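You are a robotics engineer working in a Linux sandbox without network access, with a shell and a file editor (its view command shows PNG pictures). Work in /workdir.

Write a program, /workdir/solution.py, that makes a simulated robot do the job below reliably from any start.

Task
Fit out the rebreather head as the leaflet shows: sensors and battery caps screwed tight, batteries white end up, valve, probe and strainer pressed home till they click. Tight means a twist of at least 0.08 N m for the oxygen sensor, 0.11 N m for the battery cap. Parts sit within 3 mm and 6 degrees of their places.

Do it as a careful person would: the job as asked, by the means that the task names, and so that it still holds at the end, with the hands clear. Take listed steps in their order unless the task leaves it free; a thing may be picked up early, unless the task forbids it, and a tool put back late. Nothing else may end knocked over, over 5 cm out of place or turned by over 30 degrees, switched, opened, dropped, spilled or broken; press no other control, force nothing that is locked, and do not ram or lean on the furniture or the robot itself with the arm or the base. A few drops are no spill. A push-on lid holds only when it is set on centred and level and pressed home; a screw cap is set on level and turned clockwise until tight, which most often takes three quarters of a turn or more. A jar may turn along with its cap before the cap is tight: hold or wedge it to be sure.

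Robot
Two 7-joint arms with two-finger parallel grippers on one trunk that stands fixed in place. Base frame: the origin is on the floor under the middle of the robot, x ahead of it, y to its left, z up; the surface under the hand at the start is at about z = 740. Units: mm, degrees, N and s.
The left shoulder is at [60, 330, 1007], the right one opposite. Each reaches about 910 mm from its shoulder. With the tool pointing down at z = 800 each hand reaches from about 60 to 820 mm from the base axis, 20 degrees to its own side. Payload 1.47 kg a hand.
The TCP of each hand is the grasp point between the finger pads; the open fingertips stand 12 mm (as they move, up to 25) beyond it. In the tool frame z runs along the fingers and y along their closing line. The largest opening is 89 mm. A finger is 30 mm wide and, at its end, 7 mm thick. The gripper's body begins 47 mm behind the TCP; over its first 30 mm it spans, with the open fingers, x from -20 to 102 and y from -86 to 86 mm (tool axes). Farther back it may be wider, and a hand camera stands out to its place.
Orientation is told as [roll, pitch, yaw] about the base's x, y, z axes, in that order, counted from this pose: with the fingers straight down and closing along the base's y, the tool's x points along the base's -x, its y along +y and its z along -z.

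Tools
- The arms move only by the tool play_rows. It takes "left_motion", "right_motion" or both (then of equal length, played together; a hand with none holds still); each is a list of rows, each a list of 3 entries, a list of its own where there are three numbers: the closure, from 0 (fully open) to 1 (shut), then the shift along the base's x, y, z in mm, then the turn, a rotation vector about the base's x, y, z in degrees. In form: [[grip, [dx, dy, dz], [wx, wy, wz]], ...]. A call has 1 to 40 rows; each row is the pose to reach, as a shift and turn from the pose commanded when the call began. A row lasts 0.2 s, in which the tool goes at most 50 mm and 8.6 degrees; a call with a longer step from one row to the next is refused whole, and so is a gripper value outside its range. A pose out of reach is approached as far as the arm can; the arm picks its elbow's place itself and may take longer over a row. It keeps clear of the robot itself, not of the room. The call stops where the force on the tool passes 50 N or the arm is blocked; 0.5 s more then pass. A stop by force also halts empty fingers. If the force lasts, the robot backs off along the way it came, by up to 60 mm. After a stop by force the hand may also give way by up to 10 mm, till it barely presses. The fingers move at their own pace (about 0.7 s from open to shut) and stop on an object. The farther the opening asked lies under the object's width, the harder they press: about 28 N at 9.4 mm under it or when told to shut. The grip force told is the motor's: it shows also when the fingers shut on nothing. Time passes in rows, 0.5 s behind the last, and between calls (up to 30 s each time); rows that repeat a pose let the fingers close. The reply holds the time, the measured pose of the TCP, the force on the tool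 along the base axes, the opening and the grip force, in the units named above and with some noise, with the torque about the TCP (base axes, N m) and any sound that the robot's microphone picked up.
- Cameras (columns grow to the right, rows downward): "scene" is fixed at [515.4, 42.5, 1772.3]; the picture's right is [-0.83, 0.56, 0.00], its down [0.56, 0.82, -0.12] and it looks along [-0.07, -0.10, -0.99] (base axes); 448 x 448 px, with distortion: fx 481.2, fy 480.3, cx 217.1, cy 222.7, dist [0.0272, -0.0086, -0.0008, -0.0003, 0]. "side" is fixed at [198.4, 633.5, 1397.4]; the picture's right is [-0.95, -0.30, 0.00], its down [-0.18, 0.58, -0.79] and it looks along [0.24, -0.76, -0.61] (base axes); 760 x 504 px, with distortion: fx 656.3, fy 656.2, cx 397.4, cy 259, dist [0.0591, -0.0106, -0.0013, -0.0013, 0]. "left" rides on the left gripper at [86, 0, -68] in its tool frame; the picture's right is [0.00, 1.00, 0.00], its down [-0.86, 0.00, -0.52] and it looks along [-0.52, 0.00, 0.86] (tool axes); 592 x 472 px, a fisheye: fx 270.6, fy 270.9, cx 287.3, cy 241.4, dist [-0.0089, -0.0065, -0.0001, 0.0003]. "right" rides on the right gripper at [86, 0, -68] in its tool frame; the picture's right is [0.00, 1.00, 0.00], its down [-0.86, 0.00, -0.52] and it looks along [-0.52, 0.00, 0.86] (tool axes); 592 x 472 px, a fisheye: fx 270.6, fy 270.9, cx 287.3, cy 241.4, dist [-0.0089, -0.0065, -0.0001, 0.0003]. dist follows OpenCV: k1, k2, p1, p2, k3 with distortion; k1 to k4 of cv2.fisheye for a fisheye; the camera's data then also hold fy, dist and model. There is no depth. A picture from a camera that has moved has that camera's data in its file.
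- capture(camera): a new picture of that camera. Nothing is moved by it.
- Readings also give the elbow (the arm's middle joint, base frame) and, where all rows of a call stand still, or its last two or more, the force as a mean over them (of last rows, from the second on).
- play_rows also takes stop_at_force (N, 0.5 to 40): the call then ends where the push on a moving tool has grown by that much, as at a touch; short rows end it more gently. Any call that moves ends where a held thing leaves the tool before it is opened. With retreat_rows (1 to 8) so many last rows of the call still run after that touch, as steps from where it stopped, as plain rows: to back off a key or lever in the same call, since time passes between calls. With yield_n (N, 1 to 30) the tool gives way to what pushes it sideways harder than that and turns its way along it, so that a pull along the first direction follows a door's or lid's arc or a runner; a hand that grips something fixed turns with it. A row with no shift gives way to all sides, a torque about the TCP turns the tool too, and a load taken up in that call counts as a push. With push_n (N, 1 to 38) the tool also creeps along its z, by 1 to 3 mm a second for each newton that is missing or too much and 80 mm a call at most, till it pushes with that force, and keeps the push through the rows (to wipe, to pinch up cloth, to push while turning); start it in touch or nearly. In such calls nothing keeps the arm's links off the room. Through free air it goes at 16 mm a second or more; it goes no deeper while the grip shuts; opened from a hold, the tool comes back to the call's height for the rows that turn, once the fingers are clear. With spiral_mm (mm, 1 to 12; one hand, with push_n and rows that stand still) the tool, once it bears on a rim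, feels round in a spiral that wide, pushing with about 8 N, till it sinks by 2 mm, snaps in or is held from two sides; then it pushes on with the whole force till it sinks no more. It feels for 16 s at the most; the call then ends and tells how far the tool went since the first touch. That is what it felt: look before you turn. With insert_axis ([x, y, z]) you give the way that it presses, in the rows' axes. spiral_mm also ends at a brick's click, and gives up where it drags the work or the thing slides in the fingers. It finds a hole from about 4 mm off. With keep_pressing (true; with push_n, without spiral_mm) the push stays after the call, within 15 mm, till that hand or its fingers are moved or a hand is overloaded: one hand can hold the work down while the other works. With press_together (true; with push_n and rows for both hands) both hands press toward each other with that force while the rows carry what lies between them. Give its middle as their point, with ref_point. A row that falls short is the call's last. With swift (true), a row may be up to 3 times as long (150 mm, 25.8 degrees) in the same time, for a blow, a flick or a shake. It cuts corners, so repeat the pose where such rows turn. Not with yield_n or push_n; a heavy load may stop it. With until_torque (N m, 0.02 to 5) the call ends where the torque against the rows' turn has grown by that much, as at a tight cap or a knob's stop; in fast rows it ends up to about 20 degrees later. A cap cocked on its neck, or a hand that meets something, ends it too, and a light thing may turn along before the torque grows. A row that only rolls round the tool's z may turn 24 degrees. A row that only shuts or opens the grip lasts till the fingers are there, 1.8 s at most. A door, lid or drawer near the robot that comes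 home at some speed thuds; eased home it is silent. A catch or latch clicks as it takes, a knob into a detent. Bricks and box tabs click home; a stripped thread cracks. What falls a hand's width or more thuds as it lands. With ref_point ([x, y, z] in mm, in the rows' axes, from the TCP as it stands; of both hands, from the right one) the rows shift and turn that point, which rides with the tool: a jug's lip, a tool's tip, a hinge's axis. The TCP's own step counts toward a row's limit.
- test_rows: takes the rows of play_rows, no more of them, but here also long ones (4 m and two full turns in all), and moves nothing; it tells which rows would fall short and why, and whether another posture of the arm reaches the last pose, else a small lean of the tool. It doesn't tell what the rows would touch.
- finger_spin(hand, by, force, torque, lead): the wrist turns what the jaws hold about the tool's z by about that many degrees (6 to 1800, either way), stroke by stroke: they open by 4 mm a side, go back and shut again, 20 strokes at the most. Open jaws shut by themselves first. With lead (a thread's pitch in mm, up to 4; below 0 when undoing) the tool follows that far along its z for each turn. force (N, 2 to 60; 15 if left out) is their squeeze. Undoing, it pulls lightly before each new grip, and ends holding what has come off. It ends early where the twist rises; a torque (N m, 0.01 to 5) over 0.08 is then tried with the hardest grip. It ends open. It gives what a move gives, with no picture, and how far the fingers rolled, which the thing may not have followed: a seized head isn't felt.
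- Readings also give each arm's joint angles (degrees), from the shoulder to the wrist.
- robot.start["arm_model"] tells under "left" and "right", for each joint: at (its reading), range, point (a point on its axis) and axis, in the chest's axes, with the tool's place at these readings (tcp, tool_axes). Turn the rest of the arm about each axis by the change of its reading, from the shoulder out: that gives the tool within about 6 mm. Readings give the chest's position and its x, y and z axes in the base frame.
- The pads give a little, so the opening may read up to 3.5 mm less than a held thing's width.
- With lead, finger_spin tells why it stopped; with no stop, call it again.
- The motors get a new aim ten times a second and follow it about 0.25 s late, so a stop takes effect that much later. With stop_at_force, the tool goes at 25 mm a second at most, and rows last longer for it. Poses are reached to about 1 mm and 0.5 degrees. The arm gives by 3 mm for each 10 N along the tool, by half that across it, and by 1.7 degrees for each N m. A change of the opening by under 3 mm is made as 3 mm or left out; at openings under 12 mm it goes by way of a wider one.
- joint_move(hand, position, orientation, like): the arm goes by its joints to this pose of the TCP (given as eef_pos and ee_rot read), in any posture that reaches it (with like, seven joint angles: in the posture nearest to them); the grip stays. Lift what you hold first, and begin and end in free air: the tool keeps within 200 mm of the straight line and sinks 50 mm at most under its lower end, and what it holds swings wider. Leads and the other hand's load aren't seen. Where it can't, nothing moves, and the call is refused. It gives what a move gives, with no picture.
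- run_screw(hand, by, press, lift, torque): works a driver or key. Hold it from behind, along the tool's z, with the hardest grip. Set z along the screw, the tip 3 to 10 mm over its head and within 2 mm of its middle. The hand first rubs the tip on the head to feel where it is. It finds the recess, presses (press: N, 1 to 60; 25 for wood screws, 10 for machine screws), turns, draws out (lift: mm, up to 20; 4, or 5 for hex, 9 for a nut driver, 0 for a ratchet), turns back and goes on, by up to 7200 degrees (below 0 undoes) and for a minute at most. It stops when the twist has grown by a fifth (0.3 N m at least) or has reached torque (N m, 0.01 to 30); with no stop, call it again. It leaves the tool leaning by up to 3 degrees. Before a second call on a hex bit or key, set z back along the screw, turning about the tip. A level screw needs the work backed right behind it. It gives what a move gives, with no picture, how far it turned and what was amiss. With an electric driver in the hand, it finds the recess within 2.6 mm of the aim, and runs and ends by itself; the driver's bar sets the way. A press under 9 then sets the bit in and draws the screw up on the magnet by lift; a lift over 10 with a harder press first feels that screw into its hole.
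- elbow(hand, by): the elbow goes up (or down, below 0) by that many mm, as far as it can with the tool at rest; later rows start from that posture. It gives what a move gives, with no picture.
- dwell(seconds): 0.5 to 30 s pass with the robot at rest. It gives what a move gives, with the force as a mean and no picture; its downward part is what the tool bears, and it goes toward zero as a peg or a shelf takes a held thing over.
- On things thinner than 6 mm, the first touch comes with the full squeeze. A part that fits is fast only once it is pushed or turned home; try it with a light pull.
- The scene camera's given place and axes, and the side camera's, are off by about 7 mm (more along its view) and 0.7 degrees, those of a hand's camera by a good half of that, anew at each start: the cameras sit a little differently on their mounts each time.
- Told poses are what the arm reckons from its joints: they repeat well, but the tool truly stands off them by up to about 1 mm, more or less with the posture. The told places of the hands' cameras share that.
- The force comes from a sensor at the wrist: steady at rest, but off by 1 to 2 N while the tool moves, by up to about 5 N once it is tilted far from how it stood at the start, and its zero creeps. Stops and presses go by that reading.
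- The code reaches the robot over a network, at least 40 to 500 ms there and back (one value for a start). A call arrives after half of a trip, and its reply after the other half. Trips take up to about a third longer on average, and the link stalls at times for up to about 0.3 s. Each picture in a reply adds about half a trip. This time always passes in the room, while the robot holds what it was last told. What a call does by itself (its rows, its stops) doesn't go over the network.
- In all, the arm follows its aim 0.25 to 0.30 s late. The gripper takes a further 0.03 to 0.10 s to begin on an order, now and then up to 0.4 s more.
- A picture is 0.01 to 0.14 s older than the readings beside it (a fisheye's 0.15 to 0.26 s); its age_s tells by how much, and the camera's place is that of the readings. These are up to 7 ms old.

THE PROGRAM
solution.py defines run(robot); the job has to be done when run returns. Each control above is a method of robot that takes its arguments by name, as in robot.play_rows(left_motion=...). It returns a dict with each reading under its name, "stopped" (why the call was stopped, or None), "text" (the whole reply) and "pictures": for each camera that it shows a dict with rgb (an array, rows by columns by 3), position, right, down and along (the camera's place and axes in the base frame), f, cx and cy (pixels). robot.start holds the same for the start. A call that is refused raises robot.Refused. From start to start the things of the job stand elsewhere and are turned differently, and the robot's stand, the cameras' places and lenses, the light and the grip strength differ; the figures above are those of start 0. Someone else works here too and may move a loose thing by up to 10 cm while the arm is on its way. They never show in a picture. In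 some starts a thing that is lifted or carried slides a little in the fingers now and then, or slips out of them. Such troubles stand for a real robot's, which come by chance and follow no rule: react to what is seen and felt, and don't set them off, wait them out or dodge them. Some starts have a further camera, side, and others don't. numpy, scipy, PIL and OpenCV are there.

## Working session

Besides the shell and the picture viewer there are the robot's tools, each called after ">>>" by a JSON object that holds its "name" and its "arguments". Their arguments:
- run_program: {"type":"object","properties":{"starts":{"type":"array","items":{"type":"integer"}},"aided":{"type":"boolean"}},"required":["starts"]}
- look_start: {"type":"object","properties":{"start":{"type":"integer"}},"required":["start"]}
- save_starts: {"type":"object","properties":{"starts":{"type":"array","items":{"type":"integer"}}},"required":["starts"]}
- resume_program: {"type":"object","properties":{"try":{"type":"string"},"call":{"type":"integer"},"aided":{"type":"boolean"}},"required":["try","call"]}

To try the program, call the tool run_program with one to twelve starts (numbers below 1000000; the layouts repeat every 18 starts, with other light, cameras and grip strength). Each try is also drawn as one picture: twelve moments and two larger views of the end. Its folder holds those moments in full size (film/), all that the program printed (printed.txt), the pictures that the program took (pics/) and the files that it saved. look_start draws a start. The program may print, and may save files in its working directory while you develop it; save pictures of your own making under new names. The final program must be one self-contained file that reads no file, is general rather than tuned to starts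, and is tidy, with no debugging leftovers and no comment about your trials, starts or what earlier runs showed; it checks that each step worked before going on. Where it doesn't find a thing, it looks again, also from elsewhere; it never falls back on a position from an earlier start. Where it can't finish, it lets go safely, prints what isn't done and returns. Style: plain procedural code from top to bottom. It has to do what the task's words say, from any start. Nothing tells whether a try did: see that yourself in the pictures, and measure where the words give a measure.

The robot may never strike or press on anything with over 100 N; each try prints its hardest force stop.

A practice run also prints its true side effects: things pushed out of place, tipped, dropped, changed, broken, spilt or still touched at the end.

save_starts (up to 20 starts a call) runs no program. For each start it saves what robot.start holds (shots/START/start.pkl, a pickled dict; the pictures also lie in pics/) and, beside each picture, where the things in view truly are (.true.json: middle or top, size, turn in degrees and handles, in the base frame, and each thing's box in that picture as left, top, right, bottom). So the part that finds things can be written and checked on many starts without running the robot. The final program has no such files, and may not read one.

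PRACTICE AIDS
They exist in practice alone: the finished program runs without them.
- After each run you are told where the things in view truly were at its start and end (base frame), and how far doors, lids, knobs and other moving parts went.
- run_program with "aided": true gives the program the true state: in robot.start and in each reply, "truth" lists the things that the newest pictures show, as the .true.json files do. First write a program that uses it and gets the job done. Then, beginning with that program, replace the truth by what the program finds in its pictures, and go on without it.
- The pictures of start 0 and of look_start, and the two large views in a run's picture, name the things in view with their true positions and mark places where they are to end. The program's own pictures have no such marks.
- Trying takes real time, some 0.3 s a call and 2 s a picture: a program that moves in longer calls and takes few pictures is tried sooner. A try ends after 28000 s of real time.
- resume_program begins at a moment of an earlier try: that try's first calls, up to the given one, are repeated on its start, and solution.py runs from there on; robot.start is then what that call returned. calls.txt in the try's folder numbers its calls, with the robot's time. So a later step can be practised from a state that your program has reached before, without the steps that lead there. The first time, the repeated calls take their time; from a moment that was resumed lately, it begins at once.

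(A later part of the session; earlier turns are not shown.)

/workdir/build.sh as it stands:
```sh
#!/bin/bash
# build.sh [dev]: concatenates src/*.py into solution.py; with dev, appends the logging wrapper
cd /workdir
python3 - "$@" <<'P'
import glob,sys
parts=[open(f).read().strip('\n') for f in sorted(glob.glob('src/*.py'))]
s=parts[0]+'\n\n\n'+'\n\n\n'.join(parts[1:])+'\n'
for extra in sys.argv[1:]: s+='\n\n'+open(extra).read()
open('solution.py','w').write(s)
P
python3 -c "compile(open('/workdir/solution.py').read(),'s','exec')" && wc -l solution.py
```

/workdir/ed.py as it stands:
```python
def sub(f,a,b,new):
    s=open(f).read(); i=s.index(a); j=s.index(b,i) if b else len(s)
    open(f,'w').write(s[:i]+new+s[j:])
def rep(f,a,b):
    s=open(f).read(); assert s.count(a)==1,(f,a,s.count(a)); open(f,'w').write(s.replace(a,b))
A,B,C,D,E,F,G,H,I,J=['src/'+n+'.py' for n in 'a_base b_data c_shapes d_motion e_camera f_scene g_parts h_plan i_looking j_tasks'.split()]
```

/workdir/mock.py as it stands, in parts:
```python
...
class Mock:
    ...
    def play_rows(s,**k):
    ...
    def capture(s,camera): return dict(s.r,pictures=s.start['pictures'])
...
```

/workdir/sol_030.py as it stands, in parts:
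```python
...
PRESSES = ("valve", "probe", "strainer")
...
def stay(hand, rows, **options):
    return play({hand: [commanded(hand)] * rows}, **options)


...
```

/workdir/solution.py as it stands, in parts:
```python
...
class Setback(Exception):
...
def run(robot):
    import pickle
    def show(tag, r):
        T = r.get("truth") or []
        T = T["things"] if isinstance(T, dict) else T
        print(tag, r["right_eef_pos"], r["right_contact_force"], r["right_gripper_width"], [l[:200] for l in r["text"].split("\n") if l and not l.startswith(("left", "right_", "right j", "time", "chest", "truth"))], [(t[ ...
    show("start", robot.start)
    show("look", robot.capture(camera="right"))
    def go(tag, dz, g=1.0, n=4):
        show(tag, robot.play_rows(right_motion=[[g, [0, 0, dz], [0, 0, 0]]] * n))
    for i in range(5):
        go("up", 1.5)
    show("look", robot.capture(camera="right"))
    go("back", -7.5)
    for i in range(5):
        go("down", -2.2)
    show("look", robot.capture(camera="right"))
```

>>> {"name": "resume_program", "arguments": {"try": "030_start720016", "call": 252, "aided": true}}

```text
start 720016: the program crashed; ended at 713 s after 1 calls; force stops 0; side effects: rb probe is still touched; picture: runs/031_start720016/film.png
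truly, at the start (base frame, mm): sensor contact bar middle [540.0, 115.0, 769.0], turned -90.0 degrees; battery middle [428.0, -302.0, 783.0], turned -10.0 degrees; battery middle [463.0, -169.0, 783.0], turned -83.0 degrees; centre tube middle [665.0, 273.0, 758.0], turned 167.0 degrees; water trap sleeve middle [481.0, 217.0, 765.0], turned 64.0 degrees; oxygen sensor middle [679.0, 74.0, 766.0], turned -9.0 degrees; oxygen sensor middle [441.0, -35.0, 766.0], turned 10.0 degrees; oxygen sensor middle [401.0, 31.0, 759.0], turned 159.0 degrees; battery cap middle [686.0, -336.0, 765.0], turned -143.0 degrees; battery cap middle [452.0, -118.0, 765.0], turned -100.0 degrees; solenoid valve middle [494.0, -348.0, 764.0], turned 71.0 degrees; temperature probe middle [430.0, -236.0, 759.0], turned -28.0 degrees; strainer cap middle [566.0, -308.0, 759.0], turned 55.0 degrees; rebreather head middle [580.0, -80.0, 797.0], turned -90.0 degrees; rebreather job board middle [555.0, -80.0, 754.0], turned -90.0 degrees
truly, at the end (base frame, mm): sensor contact bar middle [538.0, -80.0, 839.0], turned -89.0 degrees; battery middle [428.0, -302.0, 783.0], turned -10.0 degrees; battery middle [463.0, -169.0, 783.0], turned -83.0 degrees; centre tube middle [665.0, 273.0, 758.0], turned 167.0 degrees; water trap sleeve middle [481.0, 217.0, 765.0], turned 65.0 degrees; oxygen sensor middle [538.0, -80.0, 819.0], turned 136.0 degrees; oxygen sensor middle [538.0, -24.0, 819.0], turned -140.0 degrees; oxygen sensor middle [538.0, -136.0, 819.0], turned -116.0 degrees; battery cap middle [686.0, -336.0, 765.0], turned -143.0 degrees; battery cap middle [452.0, -118.0, 765.0], turned -100.0 degrees; solenoid valve middle [646.0, -58.0, 819.0], turned -145.0 degrees; temperature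 probe middle [646.0, -104.0, 818.0], turned 102.0 degrees; strainer cap middle [566.0, -308.0, 759.0], turned 55.0 degrees; rebreather head middle [580.0, -80.0, 797.0], turned -90.0 degrees; rebreather job board middle [555.0, -80.0, 754.0], turned -90.0 degrees; rebreather head leaflet middle [835.0, 0.0, 873.0], turned -95.0 degrees
start [646.1, -103.8, 853.8] [0.3, 0.1, -0.2] 15.0 ['the right tool went since the first touch: [1.0, 0.4, -8.6]', 'heard: snap', 'stopped in row 2 (right hand): it sank and bears again, or is held from two sides; the commanded pose is now the measured one'] [([646.0, -104.0, 818.0], 1)]
Traceback (most recent call last):
  File "solution.py", line 2098, in run
    show("look", robot.capture(camera="right"))
    ~~~~^^^^^^^^^^^^^^^^^^^^^^^^^^^^^^^^^^^^^^^
  File "solution.py", line 2096, in show
    print(tag, r["right_eef_pos"], r["right_contact_force"], r["right_gripper_width"], [l[:200] for l in r["text"].split("\n") if l and not l.startswith(("left", "right_", "right j", "time", "chest", "truth"))], [(t["centre"], t["tilt"]) for t in T if "probe" in t["name"]])
               ~^^^^^^^^^^^^^^^^^
KeyError: 'right_eef_pos'
```

```bash
cd /workdir && python - <<'E'
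s=open('solution.py').read()
s=s.replace('r["right_eef_pos"], r["right_contact_force"], r["right_gripper_width"], [l[:200]','r.get("right_eef_pos", [0])[-1], r.get("right_contact_force"), [l[:80]')
s=s[:s.index('    for i in range(5):\n        go("up"')]+'''    for i in range(3):
        go("up", 1.3)
    show("look", robot.capture(camera="right"))
    go("back", -3.9)
    for i in range(4):
        go("down", -2.2)
    show("look", robot.capture(camera="right"))
    go("back", 8)
    show("look", robot.capture(camera="right"))
    for i in range(6):
        go("up", 1.5)
    show("look", robot.capture(camera="right"))
'''
open('solution.py','w').write(s)
E
```

```text
(no output)
```

>>> {"name": "resume_program", "arguments": {"try": "030_start720016", "call": 252, "aided": true}}

```text
start 720016: the program ran to its end; ended at 735 s after 20 calls; force stops 0; side effects: rb probe is still touched; picture: runs/032_start720016/film.png
truly, at the start (base frame, mm): sensor contact bar middle [540.0, 115.0, 769.0], turned -90.0 degrees; battery middle [428.0, -302.0, 783.0], turned -10.0 degrees; battery middle [463.0, -169.0, 783.0], turned -83.0 degrees; centre tube middle [665.0, 273.0, 758.0], turned 167.0 degrees; water trap sleeve middle [481.0, 217.0, 765.0], turned 64.0 degrees; oxygen sensor middle [679.0, 74.0, 766.0], turned -9.0 degrees; oxygen sensor middle [441.0, -35.0, 766.0], turned 10.0 degrees; oxygen sensor middle [401.0, 31.0, 759.0], turned 159.0 degrees; battery cap middle [686.0, -336.0, 765.0], turned -143.0 degrees; battery cap middle [452.0, -118.0, 765.0], turned -100.0 degrees; solenoid valve middle [494.0, -348.0, 764.0], turned 71.0 degrees; temperature probe middle [430.0, -236.0, 759.0], turned -28.0 degrees;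 strainer cap middle [566.0, -308.0, 759.0], turned 55.0 degrees; rebreather head middle [580.0, -80.0, 797.0], turned -90.0 degrees; rebreather job board middle [555.0, -80.0, 754.0], turned -90.0 degrees
truly, at the end (base frame, mm): sensor contact bar middle [538.0, -80.0, 839.0], turned -90.0 degrees; battery middle [428.0, -302.0, 783.0], turned -10.0 degrees; battery middle [463.0, -169.0, 783.0], turned -83.0 degrees; centre tube middle [665.0, 273.0, 758.0], turned 167.0 degrees; water trap sleeve middle [481.0, 217.0, 765.0], turned 65.0 degrees; oxygen sensor middle [538.0, -80.0, 819.0], turned 135.0 degrees; oxygen sensor middle [538.0, -24.0, 819.0], turned -140.0 degrees; oxygen sensor middle [538.0, -136.0, 819.0], turned -116.0 degrees; battery cap middle [686.0, -336.0, 765.0], turned -143.0 degrees; battery cap middle [452.0, -118.0, 765.0], turned -100.0 degrees; solenoid valve middle [646.0, -58.0, 819.0], turned -145.0 degrees; temperature probe middle [647.0, -103.0, 828.0], turned 101.0 degrees; strainer cap middle [566.0, -308.0, 759.0], turned 55.0 degrees; rebreather head middle [580.0, -80.0, 797.0], turned -90.0 degrees; rebreather job board middle [555.0, -80.0, 754.0], turned -90.0 degrees; rebreather head leaflet middle [835.0, 0.0, 873.0], turned -95.0 degrees
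start 853.8 [0.3, 0.1, -0.2] ['the right tool went since the first touch: [1.0, 0.4, -8.6]', 'heard: snap', 'stopped in row 2 (right hand): it sank and bears again, or is held from two side'] [([646.0, -104.0, 818.0], 1)]
look 0 None ['taken'] [([646.0, -104.0, 818.0], 1)]
up 855.3 [0.5, 0.5, -0.4] [] [([646.0, -104.0, 819.0], 1)]
up 860.1 [-2.4, -0.8, -0.2] [] [([647.0, -104.0, 824.0], 1)]
up 859.3 [-1.3, -0.4, 2.0] [] [([646.0, -104.0, 823.0], 1)]
look 0 None ['taken'] [([646.0, -104.0, 823.0], 1)]
back 858.1 [-2.8, -1.2, 6.4] [] [([647.0, -104.0, 822.0], 1)]
down 857.3 [-3.5, -1.5, 8.5] [] [([647.0, -103.0, 821.0], 2)]
down 856.9 [-3.1, -1.0, 10.0] [] [([647.0, -103.0, 821.0], 3)]
down 856.6 [-3.3, -1.3, 12.1] [] [([647.0, -103.0, 820.0], 3)]
down 856.3 [-3.7, -1.5, 14.6] [] [([648.0, -103.0, 820.0], 5)]
look 0 None ['taken'] [([648.0, -103.0, 820.0], 5)]
back 856.4 [1.0, 0.9, 3.7] [] [([648.0, -103.0, 820.0], 5)]
look 0 None ['taken'] [([648.0, -103.0, 820.0], 5)]
up 856.6 [2.1, 1.4, 1.2] [] [([648.0, -103.0, 820.0], 4)]
up 857.6 [2.5, 1.5, 0.7] [] [([647.0, -103.0, 821.0], 3)]
up 858.1 [1.9, 1.3, 0.0] [] [([647.0, -103.0, 822.0], 3)]
up 859.2 [2.3, 1.4, -0.1] [] [([647.0, -103.0, 823.0], 3)]
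up 859.8 [2.3, 1.7, -0.3] [] [([647.0, -103.0, 824.0], 3)]
up 863.8 [1.4, 1.2, 1.3] ['heard: pop'] [([647.0, -103.0, 828.0], 3)]
look 0 None ['taken'] [([647.0, -103.0, 828.0], 3)]
```

```bash
cd /workdir; python - <<'E'
s=open('solution.py').read()
s=s[:s.index('    show("start"')]+'''    def go(tag, dz, g=1.0, n=3):
        show(tag, robot.play_rows(right_motion=[[g, [0, 0, dz], [0, 0, 0]]] * n))
    for i in range(5):
        go("down", -1.3)
    for i in range(15):
        go("up", 0.9)
'''
open('solution.py','w').write(s)
E
```

```text
(no output)
```

>>> {"name": "resume_program", "arguments": {"try": "030_start720016", "call": 252, "aided": true}}

```text
start 720016: the program ran to its end; ended at 739 s after 20 calls; force stops 0; side effects: rb probe is still touched; picture: runs/033_start720016/film.png
truly, at the start (base frame, mm): sensor contact bar middle [540.0, 115.0, 769.0], turned -90.0 degrees; battery middle [428.0, -302.0, 783.0], turned -10.0 degrees; battery middle [463.0, -169.0, 783.0], turned -83.0 degrees; centre tube middle [665.0, 273.0, 758.0], turned 167.0 degrees; water trap sleeve middle [481.0, 217.0, 765.0], turned 64.0 degrees; oxygen sensor middle [679.0, 74.0, 766.0], turned -9.0 degrees; oxygen sensor middle [441.0, -35.0, 766.0], turned 10.0 degrees; oxygen sensor middle [401.0, 31.0, 759.0], turned 159.0 degrees; battery cap middle [686.0, -336.0, 765.0], turned -143.0 degrees; battery cap middle [452.0, -118.0, 765.0], turned -100.0 degrees; solenoid valve middle [494.0, -348.0, 764.0], turned 71.0 degrees; temperature probe middle [430.0, -236.0, 759.0], turned -28.0 degrees; strainer cap middle [566.0, -308.0, 759.0], turned 55.0 degrees; rebreather head middle [580.0, -80.0, 797.0], turned -90.0 degrees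; rebreather job board middle [555.0, -80.0, 754.0], turned -90.0 degrees
truly, at the end (base frame, mm): sensor contact bar middle [538.0, -79.0, 839.0], turned -89.0 degrees; battery middle [428.0, -302.0, 783.0], turned -10.0 degrees; battery middle [463.0, -169.0, 783.0], turned -83.0 degrees; centre tube middle [665.0, 273.0, 758.0], turned 167.0 degrees; water trap sleeve middle [481.0, 217.0, 765.0], turned 65.0 degrees; oxygen sensor middle [538.0, -80.0, 819.0], turned 136.0 degrees; oxygen sensor middle [538.0, -24.0, 819.0], turned -140.0 degrees; oxygen sensor middle [538.0, -136.0, 819.0], turned -116.0 degrees; battery cap middle [686.0, -336.0, 765.0], turned -143.0 degrees; battery cap middle [452.0, -118.0, 765.0], turned -100.0 degrees; solenoid valve middle [646.0, -58.0, 819.0], turned -145.0 degrees; temperature probe middle [647.0, -103.0, 827.0], turned 102.0 degrees; strainer cap middle [566.0, -308.0, 759.0], turned 55.0 degrees; rebreather head middle [580.0, -80.0, 797.0], turned -90.0 degrees; rebreather job board middle [555.0, -80.0, 754.0], turned -90.0 degrees; rebreather head leaflet middle [835.0, 0.0, 873.0], turned -95.0 degrees
down 853.8 [-0.7, -0.3, 2.1] [] [([646.0, -104.0, 818.0], 1)]
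down 853.8 [-1.3, -0.7, 3.7] [] [([646.0, -104.0, 818.0], 1)]
down 853.8 [-1.9, -0.8, 5.2] [] [([646.0, -104.0, 818.0], 1)]
down 852.9 [-2.4, -1.1, 5.9] [] [([646.0, -104.0, 817.0], 1)]
down 852.9 [-3.6, -1.5, 8.2] [] [([646.0, -103.0, 817.0], 1)]
up 852.9 [-2.8, -1.4, 6.8] [] [([646.0, -103.0, 817.0], 1)]
up 852.9 [-2.2, -1.0, 5.4] [] [([647.0, -103.0, 817.0], 1)]
up 852.9 [-1.5, -0.6, 3.9] [] [([647.0, -103.0, 817.0], 1)]
up 852.9 [-0.8, -0.3, 2.4] [] [([647.0, -103.0, 817.0], 1)]
up 852.9 [-0.1, -0.1, 0.5] [] [([646.0, -103.0, 817.0], 1)]
up 852.9 [-0.4, -0.1, 0.0] [] [([646.0, -103.0, 817.0], 1)]
up 852.9 [0.3, 0.3, -0.2] [] [([646.0, -103.0, 817.0], 1)]
up 854.8 [-0.3, 0.1, -0.5] [] [([647.0, -103.0, 819.0], 1)]
up 856.5 [-0.7, 0.0, -0.2] [] [([647.0, -103.0, 820.0], 1)]
up 860.6 [-2.9, -0.9, -0.2] [] [([647.0, -103.0, 824.0], 1)]
up 860.6 [-2.7, -0.8, -0.1] [] [([647.0, -103.0, 824.0], 1)]
up 859.8 [-1.6, -0.5, 1.8] [] [([647.0, -103.0, 824.0], 1)]
up 859.5 [-0.4, 0.1, 0.2] [] [([647.0, -103.0, 823.0], 1)]
up 861.1 [-0.4, -0.1, -0.1] [] [([647.0, -103.0, 825.0], 1)]
up 863.4 [-1.3, -0.7, 1.7] ['heard: pop'] [([647.0, -103.0, 827.0], 1)]
```

```bash
cd /workdir && python - <<'E'
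s=open('solution.py').read()
s=s[:s.index('    def go(')]+'''    def go(tag, dz, g=1.0, n=3, k=0.25):
        show(tag, robot.play_rows(right_motion=[[g, [0.93 * k * dz, 0.36 * k * dz, dz], [0, 0, 0]]] * n))
    for i in range(6):
        go("down", -2.5)
    go("back", 12)
    for i in range(10):
        go("up", 1.2, k=0.25 * (i < 2))
'''
open('solution.py','w').write(s)
E
```

```text
(no output)
```

>>> {"name": "resume_program", "arguments": {"try": "030_start720016", "call": 252, "aided": true}}

```text
start 720016: the program ran to its end; ended at 736 s after 17 calls; force stops 0; side effects: rb probe is still touched; picture: runs/034_start720016/film.png
truly, at the start (base frame, mm): sensor contact bar middle [540.0, 115.0, 769.0], turned -90.0 degrees; battery middle [428.0, -302.0, 783.0], turned -10.0 degrees; battery middle [463.0, -169.0, 783.0], turned -83.0 degrees; centre tube middle [665.0, 273.0, 758.0], turned 167.0 degrees; water trap sleeve middle [481.0, 217.0, 765.0], turned 64.0 degrees; oxygen sensor middle [679.0, 74.0, 766.0], turned -9.0 degrees; oxygen sensor middle [441.0, -35.0, 766.0], turned 10.0 degrees; oxygen sensor middle [401.0, 31.0, 759.0], turned 159.0 degrees; battery cap middle [686.0, -336.0, 765.0], turned -143.0 degrees; battery cap middle [452.0, -118.0, 765.0], turned -100.0 degrees; solenoid valve middle [494.0, -348.0, 764.0], turned 71.0 degrees; temperature probe middle [430.0, -236.0, 759.0], turned -28.0 degrees; strainer cap middle [566.0, -308.0, 759.0], turned 55.0 degrees; rebreather head middle [580.0, -80.0, 797.0], turned -90.0 degrees; rebreather job board middle [555.0, -80.0, 754.0], turned -90.0 degrees
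truly, at the end (base frame, mm): sensor contact bar middle [538.0, -80.0, 839.0], turned -89.0 degrees; battery middle [428.0, -302.0, 783.0], turned -10.0 degrees; battery middle [463.0, -169.0, 783.0], turned -83.0 degrees; centre tube middle [665.0, 273.0, 758.0], turned 167.0 degrees; water trap sleeve middle [481.0, 217.0, 765.0], turned 65.0 degrees; oxygen sensor middle [538.0, -80.0, 819.0], turned 136.0 degrees; oxygen sensor middle [538.0, -24.0, 819.0], turned -140.0 degrees; oxygen sensor middle [538.0, -136.0, 819.0], turned -116.0 degrees; battery cap middle [686.0, -336.0, 765.0], turned -143.0 degrees; battery cap middle [452.0, -118.0, 765.0], turned -100.0 degrees; solenoid valve middle [646.0, -58.0, 819.0], turned -145.0 degrees; temperature probe middle [647.0, -103.0, 827.0], turned 102.0 degrees; strainer cap middle [566.0, -308.0, 759.0], turned 55.0 degrees; rebreather head middle [580.0, -80.0, 797.0], turned -90.0 degrees; rebreather job board middle [555.0, -80.0, 754.0], turned -90.0 degrees; rebreather head leaflet middle [835.0, 0.0, 873.0], turned -95.0 degrees
down 853.8 [0.2, 0.2, 2.5] [] [([646.0, -104.0, 818.0], 1)]
down 853.8 [-1.0, -0.4, 5.4] [] [([646.0, -104.0, 818.0], 1)]
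down 852.6 [-1.3, -0.1, 7.8] [] [([646.0, -104.0, 817.0], 1)]
down 852.6 [-2.4, -0.8, 10.5] [] [([646.0, -104.0, 816.0], 1)]
down 852.6 [-2.1, -1.3, 13.9] [] [([646.0, -104.0, 816.0], 1)]
down 852.5 [-3.2, -1.9, 16.7] [] [([646.0, -104.0, 816.0], 1)]
back 852.6 [1.9, 1.0, 1.6] [] [([646.0, -104.0, 817.0], 1)]
up 852.6 [0.6, 0.4, 0.4] [] [([646.0, -104.0, 817.0], 1)]
up 852.7 [0.5, 0.5, -0.2] [] [([646.0, -104.0, 817.0], 1)]
up 854.6 [0.1, 0.3, -0.6] [] [([646.0, -104.0, 818.0], 1)]
up 856.4 [-0.6, 0.0, -0.3] [] [([646.0, -104.0, 820.0], 1)]
up 860.4 [-2.8, -1.0, -0.1] [] [([647.0, -104.0, 824.0], 1)]
up 859.9 [-1.6, -0.7, 1.8] [] [([647.0, -103.0, 824.0], 1)]
up 859.5 [-0.3, -0.1, 0.0] [] [([646.0, -104.0, 823.0], 1)]
up 861.1 [-0.6, -0.1, -0.2] [] [([646.0, -104.0, 825.0], 1)]
up 862.7 [-1.0, -0.3, 2.3] ['heard: pop'] [([647.0, -103.0, 826.0], 1)]
up 862.8 [-0.4, 0.0, 0.3] [] [([647.0, -103.0, 827.0], 1)]
```

```bash
cd /workdir && ./build.sh && cmp solution.py sol_030.py && echo restored; grep -n -A11 "^def feel_for_hole" src/j_tasks.py; python chk_bat.py 030
```

```text
2104 solution.py
restored
148:def feel_for_hole(hand, place):
149-    """From a touch on the rim, searches for the hole; or, if the touch came at the wrong height, corrects the hold."""
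150-    hold, excess = world["held"][hand], foot_level(hand) - PLACES[place][2]
151-    if abs(excess) < 2.7:
152-        zero = load(hand)
153-        stay(hand, 2, push_n=8, spiral_mm=3, insert_axis=[0, 0, -1])
154-        shift_by(hand, ARM_GIVE * (load(hand) - zero) * UP, rest=2)
155-    elif abs(excess) < 8:
156-        sight = hold["position"] - world["mount"][hand][0]
157-        hold["position"] = hold["position"] - excess * sight / (sight @ hold["axes"][:, 2])
158-
159-
```

View /workdir/v/bat.png

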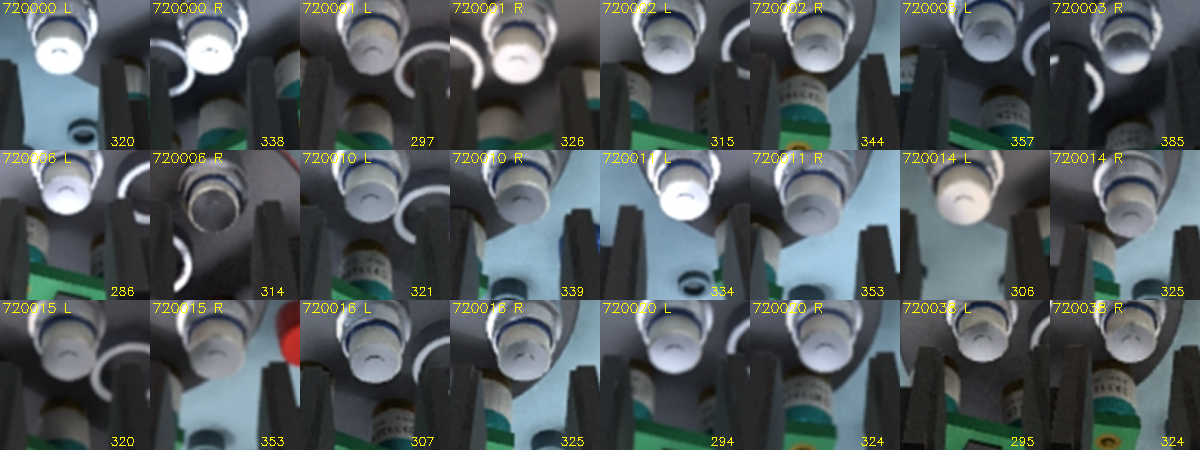

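```bash
cd /workdir && python - <<'E'
from ed import *
rep(J,'stay(hand, 2, push_n=8, spiral_mm=3, insert_axis=[0, 0, -1])','stay(hand, 2, push_n=14 if hold["kind"] in PRESSES else 8, spiral_mm=3, insert_axis=[0, 0, -1])')
E
./build.sh && cp solution.py sol_035.py && diff sol_030.py sol_035.py
cat > solution.py <<'E'
def run(robot):
    def show(tag, r):
        T = r.get("truth") or []
        T = T["things"] if isinstance(T, dict) else T
        print(tag, r["right_eef_pos"][2], r["right_contact_force"], [l[:70] for l in r["text"].split("\n") if l.startswith(("heard", "stopped", "the right"))], [(t["centre"], t["tilt"]) for t in T if "probe" in t["name"] or t["name"] == "rebreather head"])
    def go(tag, dz, k=0.25):
        show(tag, robot.play_rows(right_motion=[[1.0, [0.93 * k * dz, 0.36 * k * dz, dz], [0, 0, 0]]] * 3))
    show("start", robot.start)
    show("spiral", robot.play_rows(right_motion=[[1.0, [0, 0, 0], [0, 0, 0]]] * 2, push_n=14, spiral_mm=3, insert_axis=[0, 0, -1]))
    for dz in (-8, -6, -4, -3):
        go("down", dz)
    go("back", 17)
    for i in range(5):
        go("up", 1.5, 0)
E
```

```text
2104 solution.py
1928c1928
<         stay(hand, 2, push_n=8, spiral_mm=3, insert_axis=[0, 0, -1])
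---
>         stay(hand, 2, push_n=14 if hold["kind"] in PRESSES else 8, spiral_mm=3, insert_axis=[0, 0, -1])
```

>>> {"name": "resume_program", "arguments": {"try": "030_start720016", "call": 251, "aided": true}}

```text
start 720016: the program ran to its end; ended at 711 s after 11 calls; force stops 0; side effects: rb probe is still touched; picture: runs/035_start720016/film.png
truly, at the start (base frame, mm): sensor contact bar middle [540.0, 115.0, 769.0], turned -90.0 degrees; battery middle [428.0, -302.0, 783.0], turned -10.0 degrees; battery middle [463.0, -169.0, 783.0], turned -83.0 degrees; centre tube middle [665.0, 273.0, 758.0], turned 167.0 degrees; water trap sleeve middle [481.0, 217.0, 765.0], turned 64.0 degrees; oxygen sensor middle [679.0, 74.0, 766.0], turned -9.0 degrees; oxygen sensor middle [441.0, -35.0, 766.0], turned 10.0 degrees; oxygen sensor middle [401.0, 31.0, 759.0], turned 159.0 degrees; battery cap middle [686.0, -336.0, 765.0], turned -143.0 degrees; battery cap middle [452.0, -118.0, 765.0], turned -100.0 degrees; solenoid valve middle [494.0, -348.0, 764.0], turned 71.0 degrees; temperature probe middle [430.0, -236.0, 759.0], turned -28.0 degrees; strainer cap middle [566.0, -308.0, 759.0], turned 55.0 degrees; rebreather head middle [580.0, -80.0, 797.0], turned -90.0 degrees; rebreather job board middle [555.0, -80.0, 754.0], turned -90.0 degrees
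truly, at the end (base frame, mm): sensor contact bar middle [538.0, -79.0, 839.0], turned -89.0 degrees; battery middle [428.0, -302.0, 783.0], turned -10.0 degrees; battery middle [463.0, -169.0, 783.0], turned -83.0 degrees; centre tube middle [665.0, 273.0, 758.0], turned 167.0 degrees; water trap sleeve middle [481.0, 217.0, 765.0], turned 65.0 degrees; oxygen sensor middle [538.0, -80.0, 819.0], turned 136.0 degrees; oxygen sensor middle [537.0, -24.0, 819.0], turned -140.0 degrees; oxygen sensor middle [538.0, -136.0, 819.0], turned -116.0 degrees; battery cap middle [686.0, -336.0, 765.0], turned -143.0 degrees; battery cap middle [452.0, -118.0, 765.0], turned -100.0 degrees; solenoid valve middle [646.0, -58.0, 819.0], turned -145.0 degrees; temperature probe middle [646.0, -104.0, 817.0], turned 100.0 degrees; strainer cap middle [566.0, -308.0, 759.0], turned 55.0 degrees; rebreather head middle [580.0, -80.0, 797.0], turned -90.0 degrees; rebreather job board middle [555.0, -80.0, 754.0], turned -90.0 degrees; rebreather head leaflet middle [835.0, 0.0, 873.0], turned -95.0 degrees
start 866.1 [-0.5, -0.3, 0.1] [] [([646.0, -103.0, 829.0], 2), ([580.0, -80.0, 797.0], 0)]
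spiral 853.6 [-0.1, -0.5, 0.6] ['the right tool went since the first touch: [0.5, 0.5, -8.8]', 'heard: snap', 'stopped in row 2 (right hand): it sank and bears again, or is held fro'] [([646.0, -104.0, 816.0], 0), ([580.0, -80.0, 797.0], 0)]
down 853.5 [-2.7, -1.3, 10.8] [] [([646.0, -104.0, 816.0], 0), ([580.0, -80.0, 797.0], 0)]
down 853.4 [-4.1, -2.8, 18.1] [] [([646.0, -103.0, 816.0], 0), ([580.0, -80.0, 797.0], 0)]
down 853.3 [-4.5, -3.0, 23.0] [] [([646.0, -103.0, 816.0], 1), ([580.0, -80.0, 797.0], 0)]
down 853.0 [-4.3, -2.9, 25.7] [] [([647.0, -103.0, 816.0], 2), ([580.0, -80.0, 797.0], 0)]
back 853.1 [0.4, 0.2, 4.5] [] [([647.0, -103.0, 817.0], 2), ([580.0, -80.0, 797.0], 0)]
up 853.1 [1.9, 1.0, 1.9] [] [([646.0, -103.0, 817.0], 2), ([580.0, -80.0, 797.0], 0)]
up 853.1 [2.6, 1.2, 0.4] [] [([646.0, -103.0, 817.0], 1), ([580.0, -80.0, 797.0], 0)]
up 853.1 [2.3, 1.0, -0.2] [] [([646.0, -103.0, 817.0], 1), ([580.0, -80.0, 797.0], 0)]
up 853.1 [2.9, 1.3, -0.2] [] [([646.0, -103.0, 817.0], 1), ([580.0, -80.0, 797.0], 0)]
up 853.2 [3.3, 1.5, -0.1] [] [([646.0, -104.0, 817.0], 1), ([580.0, -80.0, 797.0], 0)]
```

```bash
cd /workdir && cp sol_035.py solution.py
```

```text
(no output)
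```

```bash
cd /workdir && cat > solution.py <<'E'
def run(robot):
    def show(tag, r):
        T = r.get("truth") or []
        T = T["things"] if isinstance(T, dict) else T
        print(tag, r["right_eef_pos"][2], r["right_contact_force"], [l[:20] for l in r["text"].split("\n") if l.startswith(("heard", "stopped"))], [t["centre"][2] for t in T if "probe" in t["name"]])
    def go(tag, dz, k=0.25):
        show(tag, robot.play_rows(right_motion=[[1.0, [0.93 * k * dz, 0.36 * k * dz, dz], [0, 0, 0]]] * 3))
    robot.play_rows(right_motion=[[1.0, [0, 0, 0], [0, 0, 0]]] * 2, push_n=14, spiral_mm=3, insert_axis=[0, 0, -1])
    for dz in (-8, -6, -4, -3):
        go("down", dz)
    go("back", 21)
    for i in range(9):
        go("up", 1.5, 0)
E
```

```text
(no output)
```

>>> {"name": "resume_program", "arguments": {"try": "030_start720016", "call": 251, "aided": true}}

```text
start 720016: the program ran to its end; ended at 716 s after 15 calls; force stops 0; side effects: rb probe is still touched; picture: runs/036_start720016/film.png
truly, at the start (base frame, mm): sensor contact bar middle [540.0, 115.0, 769.0], turned -90.0 degrees; battery middle [428.0, -302.0, 783.0], turned -10.0 degrees; battery middle [463.0, -169.0, 783.0], turned -83.0 degrees; centre tube middle [665.0, 273.0, 758.0], turned 167.0 degrees; water trap sleeve middle [481.0, 217.0, 765.0], turned 64.0 degrees; oxygen sensor middle [679.0, 74.0, 766.0], turned -9.0 degrees; oxygen sensor middle [441.0, -35.0, 766.0], turned 10.0 degrees; oxygen sensor middle [401.0, 31.0, 759.0], turned 159.0 degrees; battery cap middle [686.0, -336.0, 765.0], turned -143.0 degrees; battery cap middle [452.0, -118.0, 765.0], turned -100.0 degrees; solenoid valve middle [494.0, -348.0, 764.0], turned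 71.0 degrees; temperature probe middle [430.0, -236.0, 759.0], turned -28.0 degrees; strainer cap middle [566.0, -308.0, 759.0], turned 55.0 degrees; rebreather head middle [580.0, -80.0, 797.0], turned -90.0 degrees; rebreather job board middle [555.0, -80.0, 754.0], turned -90.0 degrees
truly, at the end (base frame, mm): sensor contact bar middle [538.0, -79.0, 839.0], turned -89.0 degrees; battery middle [428.0, -302.0, 783.0], turned -10.0 degrees; battery middle [463.0, -169.0, 783.0], turned -83.0 degrees; centre tube middle [665.0, 273.0, 758.0], turned 167.0 degrees; water trap sleeve middle [481.0, 217.0, 765.0], turned 65.0 degrees; oxygen sensor middle [538.0, -80.0, 819.0], turned 136.0 degrees; oxygen sensor middle [537.0, -24.0, 819.0], turned -140.0 degrees; oxygen sensor middle [538.0, -136.0, 819.0], turned -116.0 degrees; battery cap middle [686.0, -336.0, 765.0], turned -143.0 degrees; battery cap middle [452.0, -118.0, 765.0], turned -100.0 degrees; solenoid valve middle [646.0, -58.0, 819.0], turned -145.0 degrees; temperature probe middle [646.0, -103.0, 830.0], turned 100.0 degrees; strainer cap middle [566.0, -308.0, 759.0], turned 55.0 degrees; rebreather head middle [580.0, -80.0, 797.0], turned -90.0 degrees; rebreather job board middle [555.0, -80.0, 754.0], turned -90.0 degrees; rebreather head leaflet middle [835.0, 0.0, 873.0], turned -95.0 degrees
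down 853.5 [-2.7, -1.3, 10.8] [] [816.0]
down 853.4 [-4.1, -2.8, 18.1] [] [816.0]
down 853.3 [-4.5, -3.0, 23.0] [] [816.0]
down 853.0 [-4.3, -2.9, 25.7] [] [816.0]
back 853.1 [1.8, 1.0, -0.2] [] [817.0]
up 853.1 [3.0, 1.6, -0.1] [] [817.0]
up 853.1 [2.7, 1.2, -0.2] [] [817.0]
up 853.4 [3.0, 1.5, -0.2] [] [817.0]
up 854.9 [3.0, 1.3, -0.4] [] [818.0]
up 855.8 [1.9, 1.5, -0.2] [] [819.0]
up 861.5 [-1.6, -1.1, -0.3] [] [825.0]
up 864.6 [-3.5, -1.1, 1.1] ['heard: pop'] [828.0]
up 865.1 [-0.7, -0.2, 0.0] [] [828.0]
up 867.3 [-0.3, -0.1, -0.1] [] [831.0]
```

```bash
cd /workdir && cp sol_035.py solution.py
```

```text
(no output)
```

```bash
cd /workdir; cat > solution.py <<'E'
def run(robot):
    def show(tag, r):
        T = r.get("truth") or []
        T = T["things"] if isinstance(T, dict) else T
        print(tag, r["right_eef_pos"], r["right_contact_force"], r["right_ft_torque"], [l[:20] for l in r["text"].split("\n") if l.startswith(("heard", "stopped"))], [t["centre"][2] for t in T if "probe" in t["name"]])
    def go(tag, dz, k=0.25):
        show(tag, robot.play_rows(right_motion=[[1.0, [0.93 * k * dz, 0.36 * k * dz, dz], [0, 0, 0]]] * 3))
    show("spiral", robot.play_rows(right_motion=[[1.0, [0, 0, 0], [0, 0, 0]]] * 2, push_n=14, spiral_mm=3, insert_axis=[0, 0, -1]))
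    for i in range(9):
        go("up", 1.5, 0)
E
```

```text
(no output)
```

>>> {"name": "resume_program", "arguments": {"try": "030_start720016", "call": 251, "aided": true}}

```text
start 720016: the program ran to its end; ended at 714 s after 10 calls; force stops 0; side effects: rb probe is still touched; picture: runs/037_start720016/film.png
truly, at the start (base frame, mm): sensor contact bar middle [540.0, 115.0, 769.0], turned -90.0 degrees; battery middle [428.0, -302.0, 783.0], turned -10.0 degrees; battery middle [463.0, -169.0, 783.0], turned -83.0 degrees; centre tube middle [665.0, 273.0, 758.0], turned 167.0 degrees; water trap sleeve middle [481.0, 217.0, 765.0], turned 64.0 degrees; oxygen sensor middle [679.0, 74.0, 766.0], turned -9.0 degrees; oxygen sensor middle [441.0, -35.0, 766.0], turned 10.0 degrees; oxygen sensor middle [401.0, 31.0, 759.0], turned 159.0 degrees; battery cap middle [686.0, -336.0, 765.0], turned -143.0 degrees; battery cap middle [452.0, -118.0, 765.0], turned -100.0 degrees; solenoid valve middle [494.0, -348.0, 764.0], turned 71.0 degrees; temperature probe middle [430.0, -236.0, 759.0], turned -28.0 degrees; strainer cap middle [566.0, -308.0, 759.0], turned 55.0 degrees; rebreather head middle [580.0, -80.0, 797.0], turned -90.0 degrees; rebreather job board middle [555.0, -80.0, 754.0], turned -90.0 degrees
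truly, at the end (base frame, mm): sensor contact bar middle [538.0, -79.0, 839.0], turned -89.0 degrees; battery middle [428.0, -302.0, 783.0], turned -10.0 degrees; battery middle [463.0, -169.0, 783.0], turned -83.0 degrees; centre tube middle [665.0, 273.0, 758.0], turned 167.0 degrees; water trap sleeve middle [481.0, 217.0, 765.0], turned 65.0 degrees; oxygen sensor middle [538.0, -80.0, 819.0], turned 136.0 degrees; oxygen sensor middle [538.0, -24.0, 819.0], turned -140.0 degrees; oxygen sensor middle [538.0, -136.0, 819.0], turned -116.0 degrees; battery cap middle [686.0, -336.0, 765.0], turned -143.0 degrees; battery cap middle [452.0, -118.0, 765.0], turned -100.0 degrees; solenoid valve middle [646.0, -58.0, 819.0], turned -145.0 degrees; temperature probe middle [646.0, -103.0, 829.0], turned 100.0 degrees; strainer cap middle [566.0, -308.0, 759.0], turned 55.0 degrees; rebreather head middle [580.0, -80.0, 797.0], turned -90.0 degrees; rebreather job board middle [555.0, -80.0, 754.0], turned -90.0 degrees; rebreather head leaflet middle [835.0, 0.0, 873.0], turned -95.0 degrees
spiral [645.3, -103.8, 853.6] [-0.1, -0.5, 0.6] [0.01, -0.12, 0.02] ['heard: snap', 'stopped in row 2 (ri'] [816.0]
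up [645.3, -103.8, 853.6] [0.5, 0.2, -0.1] [0.04, -0.13, 0.02] [] [817.0]
up [645.7, -103.8, 856.2] [-0.3, 0.2, -0.5] [-0.01, -0.08, 0.02] [] [819.0]
up [645.9, -103.7, 861.1] [-2.7, -1.0, -0.3] [-0.06, 0.1, 0.03] [] [824.0]
up [645.9, -103.7, 860.6] [-1.6, -0.6, 1.6] [-0.04, 0.03, 0.03] [] [823.0]
up [646.0, -103.9, 860.6] [-0.4, -0.1, 0.0] [-0.01, -0.07, 0.03] [] [823.0]
up [645.7, -103.8, 862.0] [-0.4, -0.1, -0.2] [0.01, -0.06, 0.03] [] [825.0]
up [645.7, -103.7, 864.5] [-0.6, -0.4, 1.0] [0.02, -0.03, 0.01] ['heard: pop'] [827.0]
up [645.7, -103.6, 865.3] [-0.3, -0.3, -0.2] [0.01, -0.06, 0.02] [] [828.0]
up [645.8, -103.7, 866.1] [-0.5, -0.3, -0.4] [0.03, -0.09, 0.02] [] [829.0]
```

```bash
cd /workdir && cp sol_035.py solution.py
```

```text
(no output)
```

```bash
cd /workdir && cat > solution.py <<'E'
def run(robot):
    def show(tag, r):
        T = r.get("truth") or []
        T = T["things"] if isinstance(T, dict) else T
        print(tag, r["right_eef_pos"], r["right_contact_force"], [l[:20] for l in r["text"].split("\n") if l.startswith(("heard", "stopped"))], [t["centre"][2] for t in T if "probe" in t["name"]])
    def go(dz, k=0.25, g=1.0, n=3):
        return robot.play_rows(right_motion=[[g, [0.93 * k * dz, 0.36 * k * dz, dz], [0, 0, 0]]] * n)
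    robot.play_rows(right_motion=[[1.0, [0, 0, 0], [0, 0, 0]]] * 2, push_n=14, spiral_mm=3, insert_axis=[0, 0, -1])
    for dz in (-8, -6, -4, -3):
        r = go(dz)
    show("pushed", r)
    go(21)
    go(0, g=0.72, n=1)
    go(20, 0, 0.72)
    go(-22, 0, 0.72)
    show("free", go(2, 0, 0.72))
    show("regrasped", go(0, n=1))
    for i in range(8):
        show("up", go(1.5, 0))
E
```

```text
(no output)
```

>>> {"name": "resume_program", "arguments": {"try": "030_start720016", "call": 251, "aided": true}}

```text
start 720016: the program ran to its end; ended at 720 s after 19 calls; force stops 0; side effects: rb probe is still touched; picture: runs/038_start720016/film.png
truly, at the start (base frame, mm): sensor contact bar middle [540.0, 115.0, 769.0], turned -90.0 degrees; battery middle [428.0, -302.0, 783.0], turned -10.0 degrees; battery middle [463.0, -169.0, 783.0], turned -83.0 degrees; centre tube middle [665.0, 273.0, 758.0], turned 167.0 degrees; water trap sleeve middle [481.0, 217.0, 765.0], turned 64.0 degrees; oxygen sensor middle [679.0, 74.0, 766.0], turned -9.0 degrees; oxygen sensor middle [441.0, -35.0, 766.0], turned 10.0 degrees; oxygen sensor middle [401.0, 31.0, 759.0], turned 159.0 degrees; battery cap middle [686.0, -336.0, 765.0], turned -143.0 degrees; battery cap middle [452.0, -118.0, 765.0], turned -100.0 degrees; solenoid valve middle [494.0, -348.0, 764.0], turned 71.0 degrees; temperature probe middle [430.0, -236.0, 759.0], turned -28.0 degrees; strainer cap middle [566.0, -308.0, 759.0], turned 55.0 degrees; rebreather head middle [580.0, -80.0, 797.0], turned -90.0 degrees; rebreather job board middle [555.0, -80.0, 754.0], turned -90.0 degrees
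truly, at the end (base frame, mm): sensor contact bar middle [538.0, -79.0, 839.0], turned -89.0 degrees; battery middle [428.0, -302.0, 783.0], turned -10.0 degrees; battery middle [463.0, -169.0, 783.0], turned -83.0 degrees; centre tube middle [665.0, 273.0, 758.0], turned 167.0 degrees; water trap sleeve middle [481.0, 217.0, 765.0], turned 65.0 degrees; oxygen sensor middle [538.0, -80.0, 819.0], turned 136.0 degrees; oxygen sensor middle [538.0, -24.0, 819.0], turned -140.0 degrees; oxygen sensor middle [538.0, -136.0, 819.0], turned -116.0 degrees; battery cap middle [686.0, -336.0, 765.0], turned -143.0 degrees; battery cap middle [452.0, -118.0, 765.0], turned -100.0 degrees; solenoid valve middle [646.0, -57.0, 819.0], turned -145.0 degrees; temperature probe middle [646.0, -104.0, 828.0], turned 100.0 degrees; strainer cap middle [566.0, -308.0, 759.0], turned 55.0 degrees; rebreather head middle [580.0, -80.0, 797.0], turned -90.0 degrees; rebreather job board middle [555.0, -80.0, 754.0], turned -90.0 degrees; rebreather head leaflet middle [835.0, 0.0, 873.0], turned -95.0 degrees
pushed [645.9, -103.1, 852.9] [-4.5, -3.1, 26.3] [] [816.0]
free [645.5, -103.8, 853.8] [-0.4, -0.2, -0.3] [] [817.0]
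regrasped [645.5, -104.0, 853.7] [-0.2, -0.4, -0.3] [] [817.0]
up [645.5, -104.0, 853.7] [0.1, 0.1, -2.5] [] [817.0]
up [645.5, -104.0, 854.3] [0.4, 0.3, -6.3] [] [817.0]
up [645.4, -103.9, 856.1] [-0.5, 0.0, -6.4] [] [819.0]
up [645.7, -104.0, 857.2] [-0.7, -0.1, -6.2] [] [820.0]
up [646.1, -103.5, 864.7] [-3.4, -1.1, 0.8] ['heard: pop'] [828.0]
up [646.8, -103.2, 865.0] [-1.7, -0.6, 3.8] [] [828.0]
up [646.3, -103.5, 864.3] [1.8, 1.4, 0.7] [] [827.0]
up [645.3, -104.1, 865.4] [-0.1, 0.5, 0.4] [] [828.0]
```

```bash
cd /workdir && cp sol_035.py solution.py
```

```text
(no output)
```

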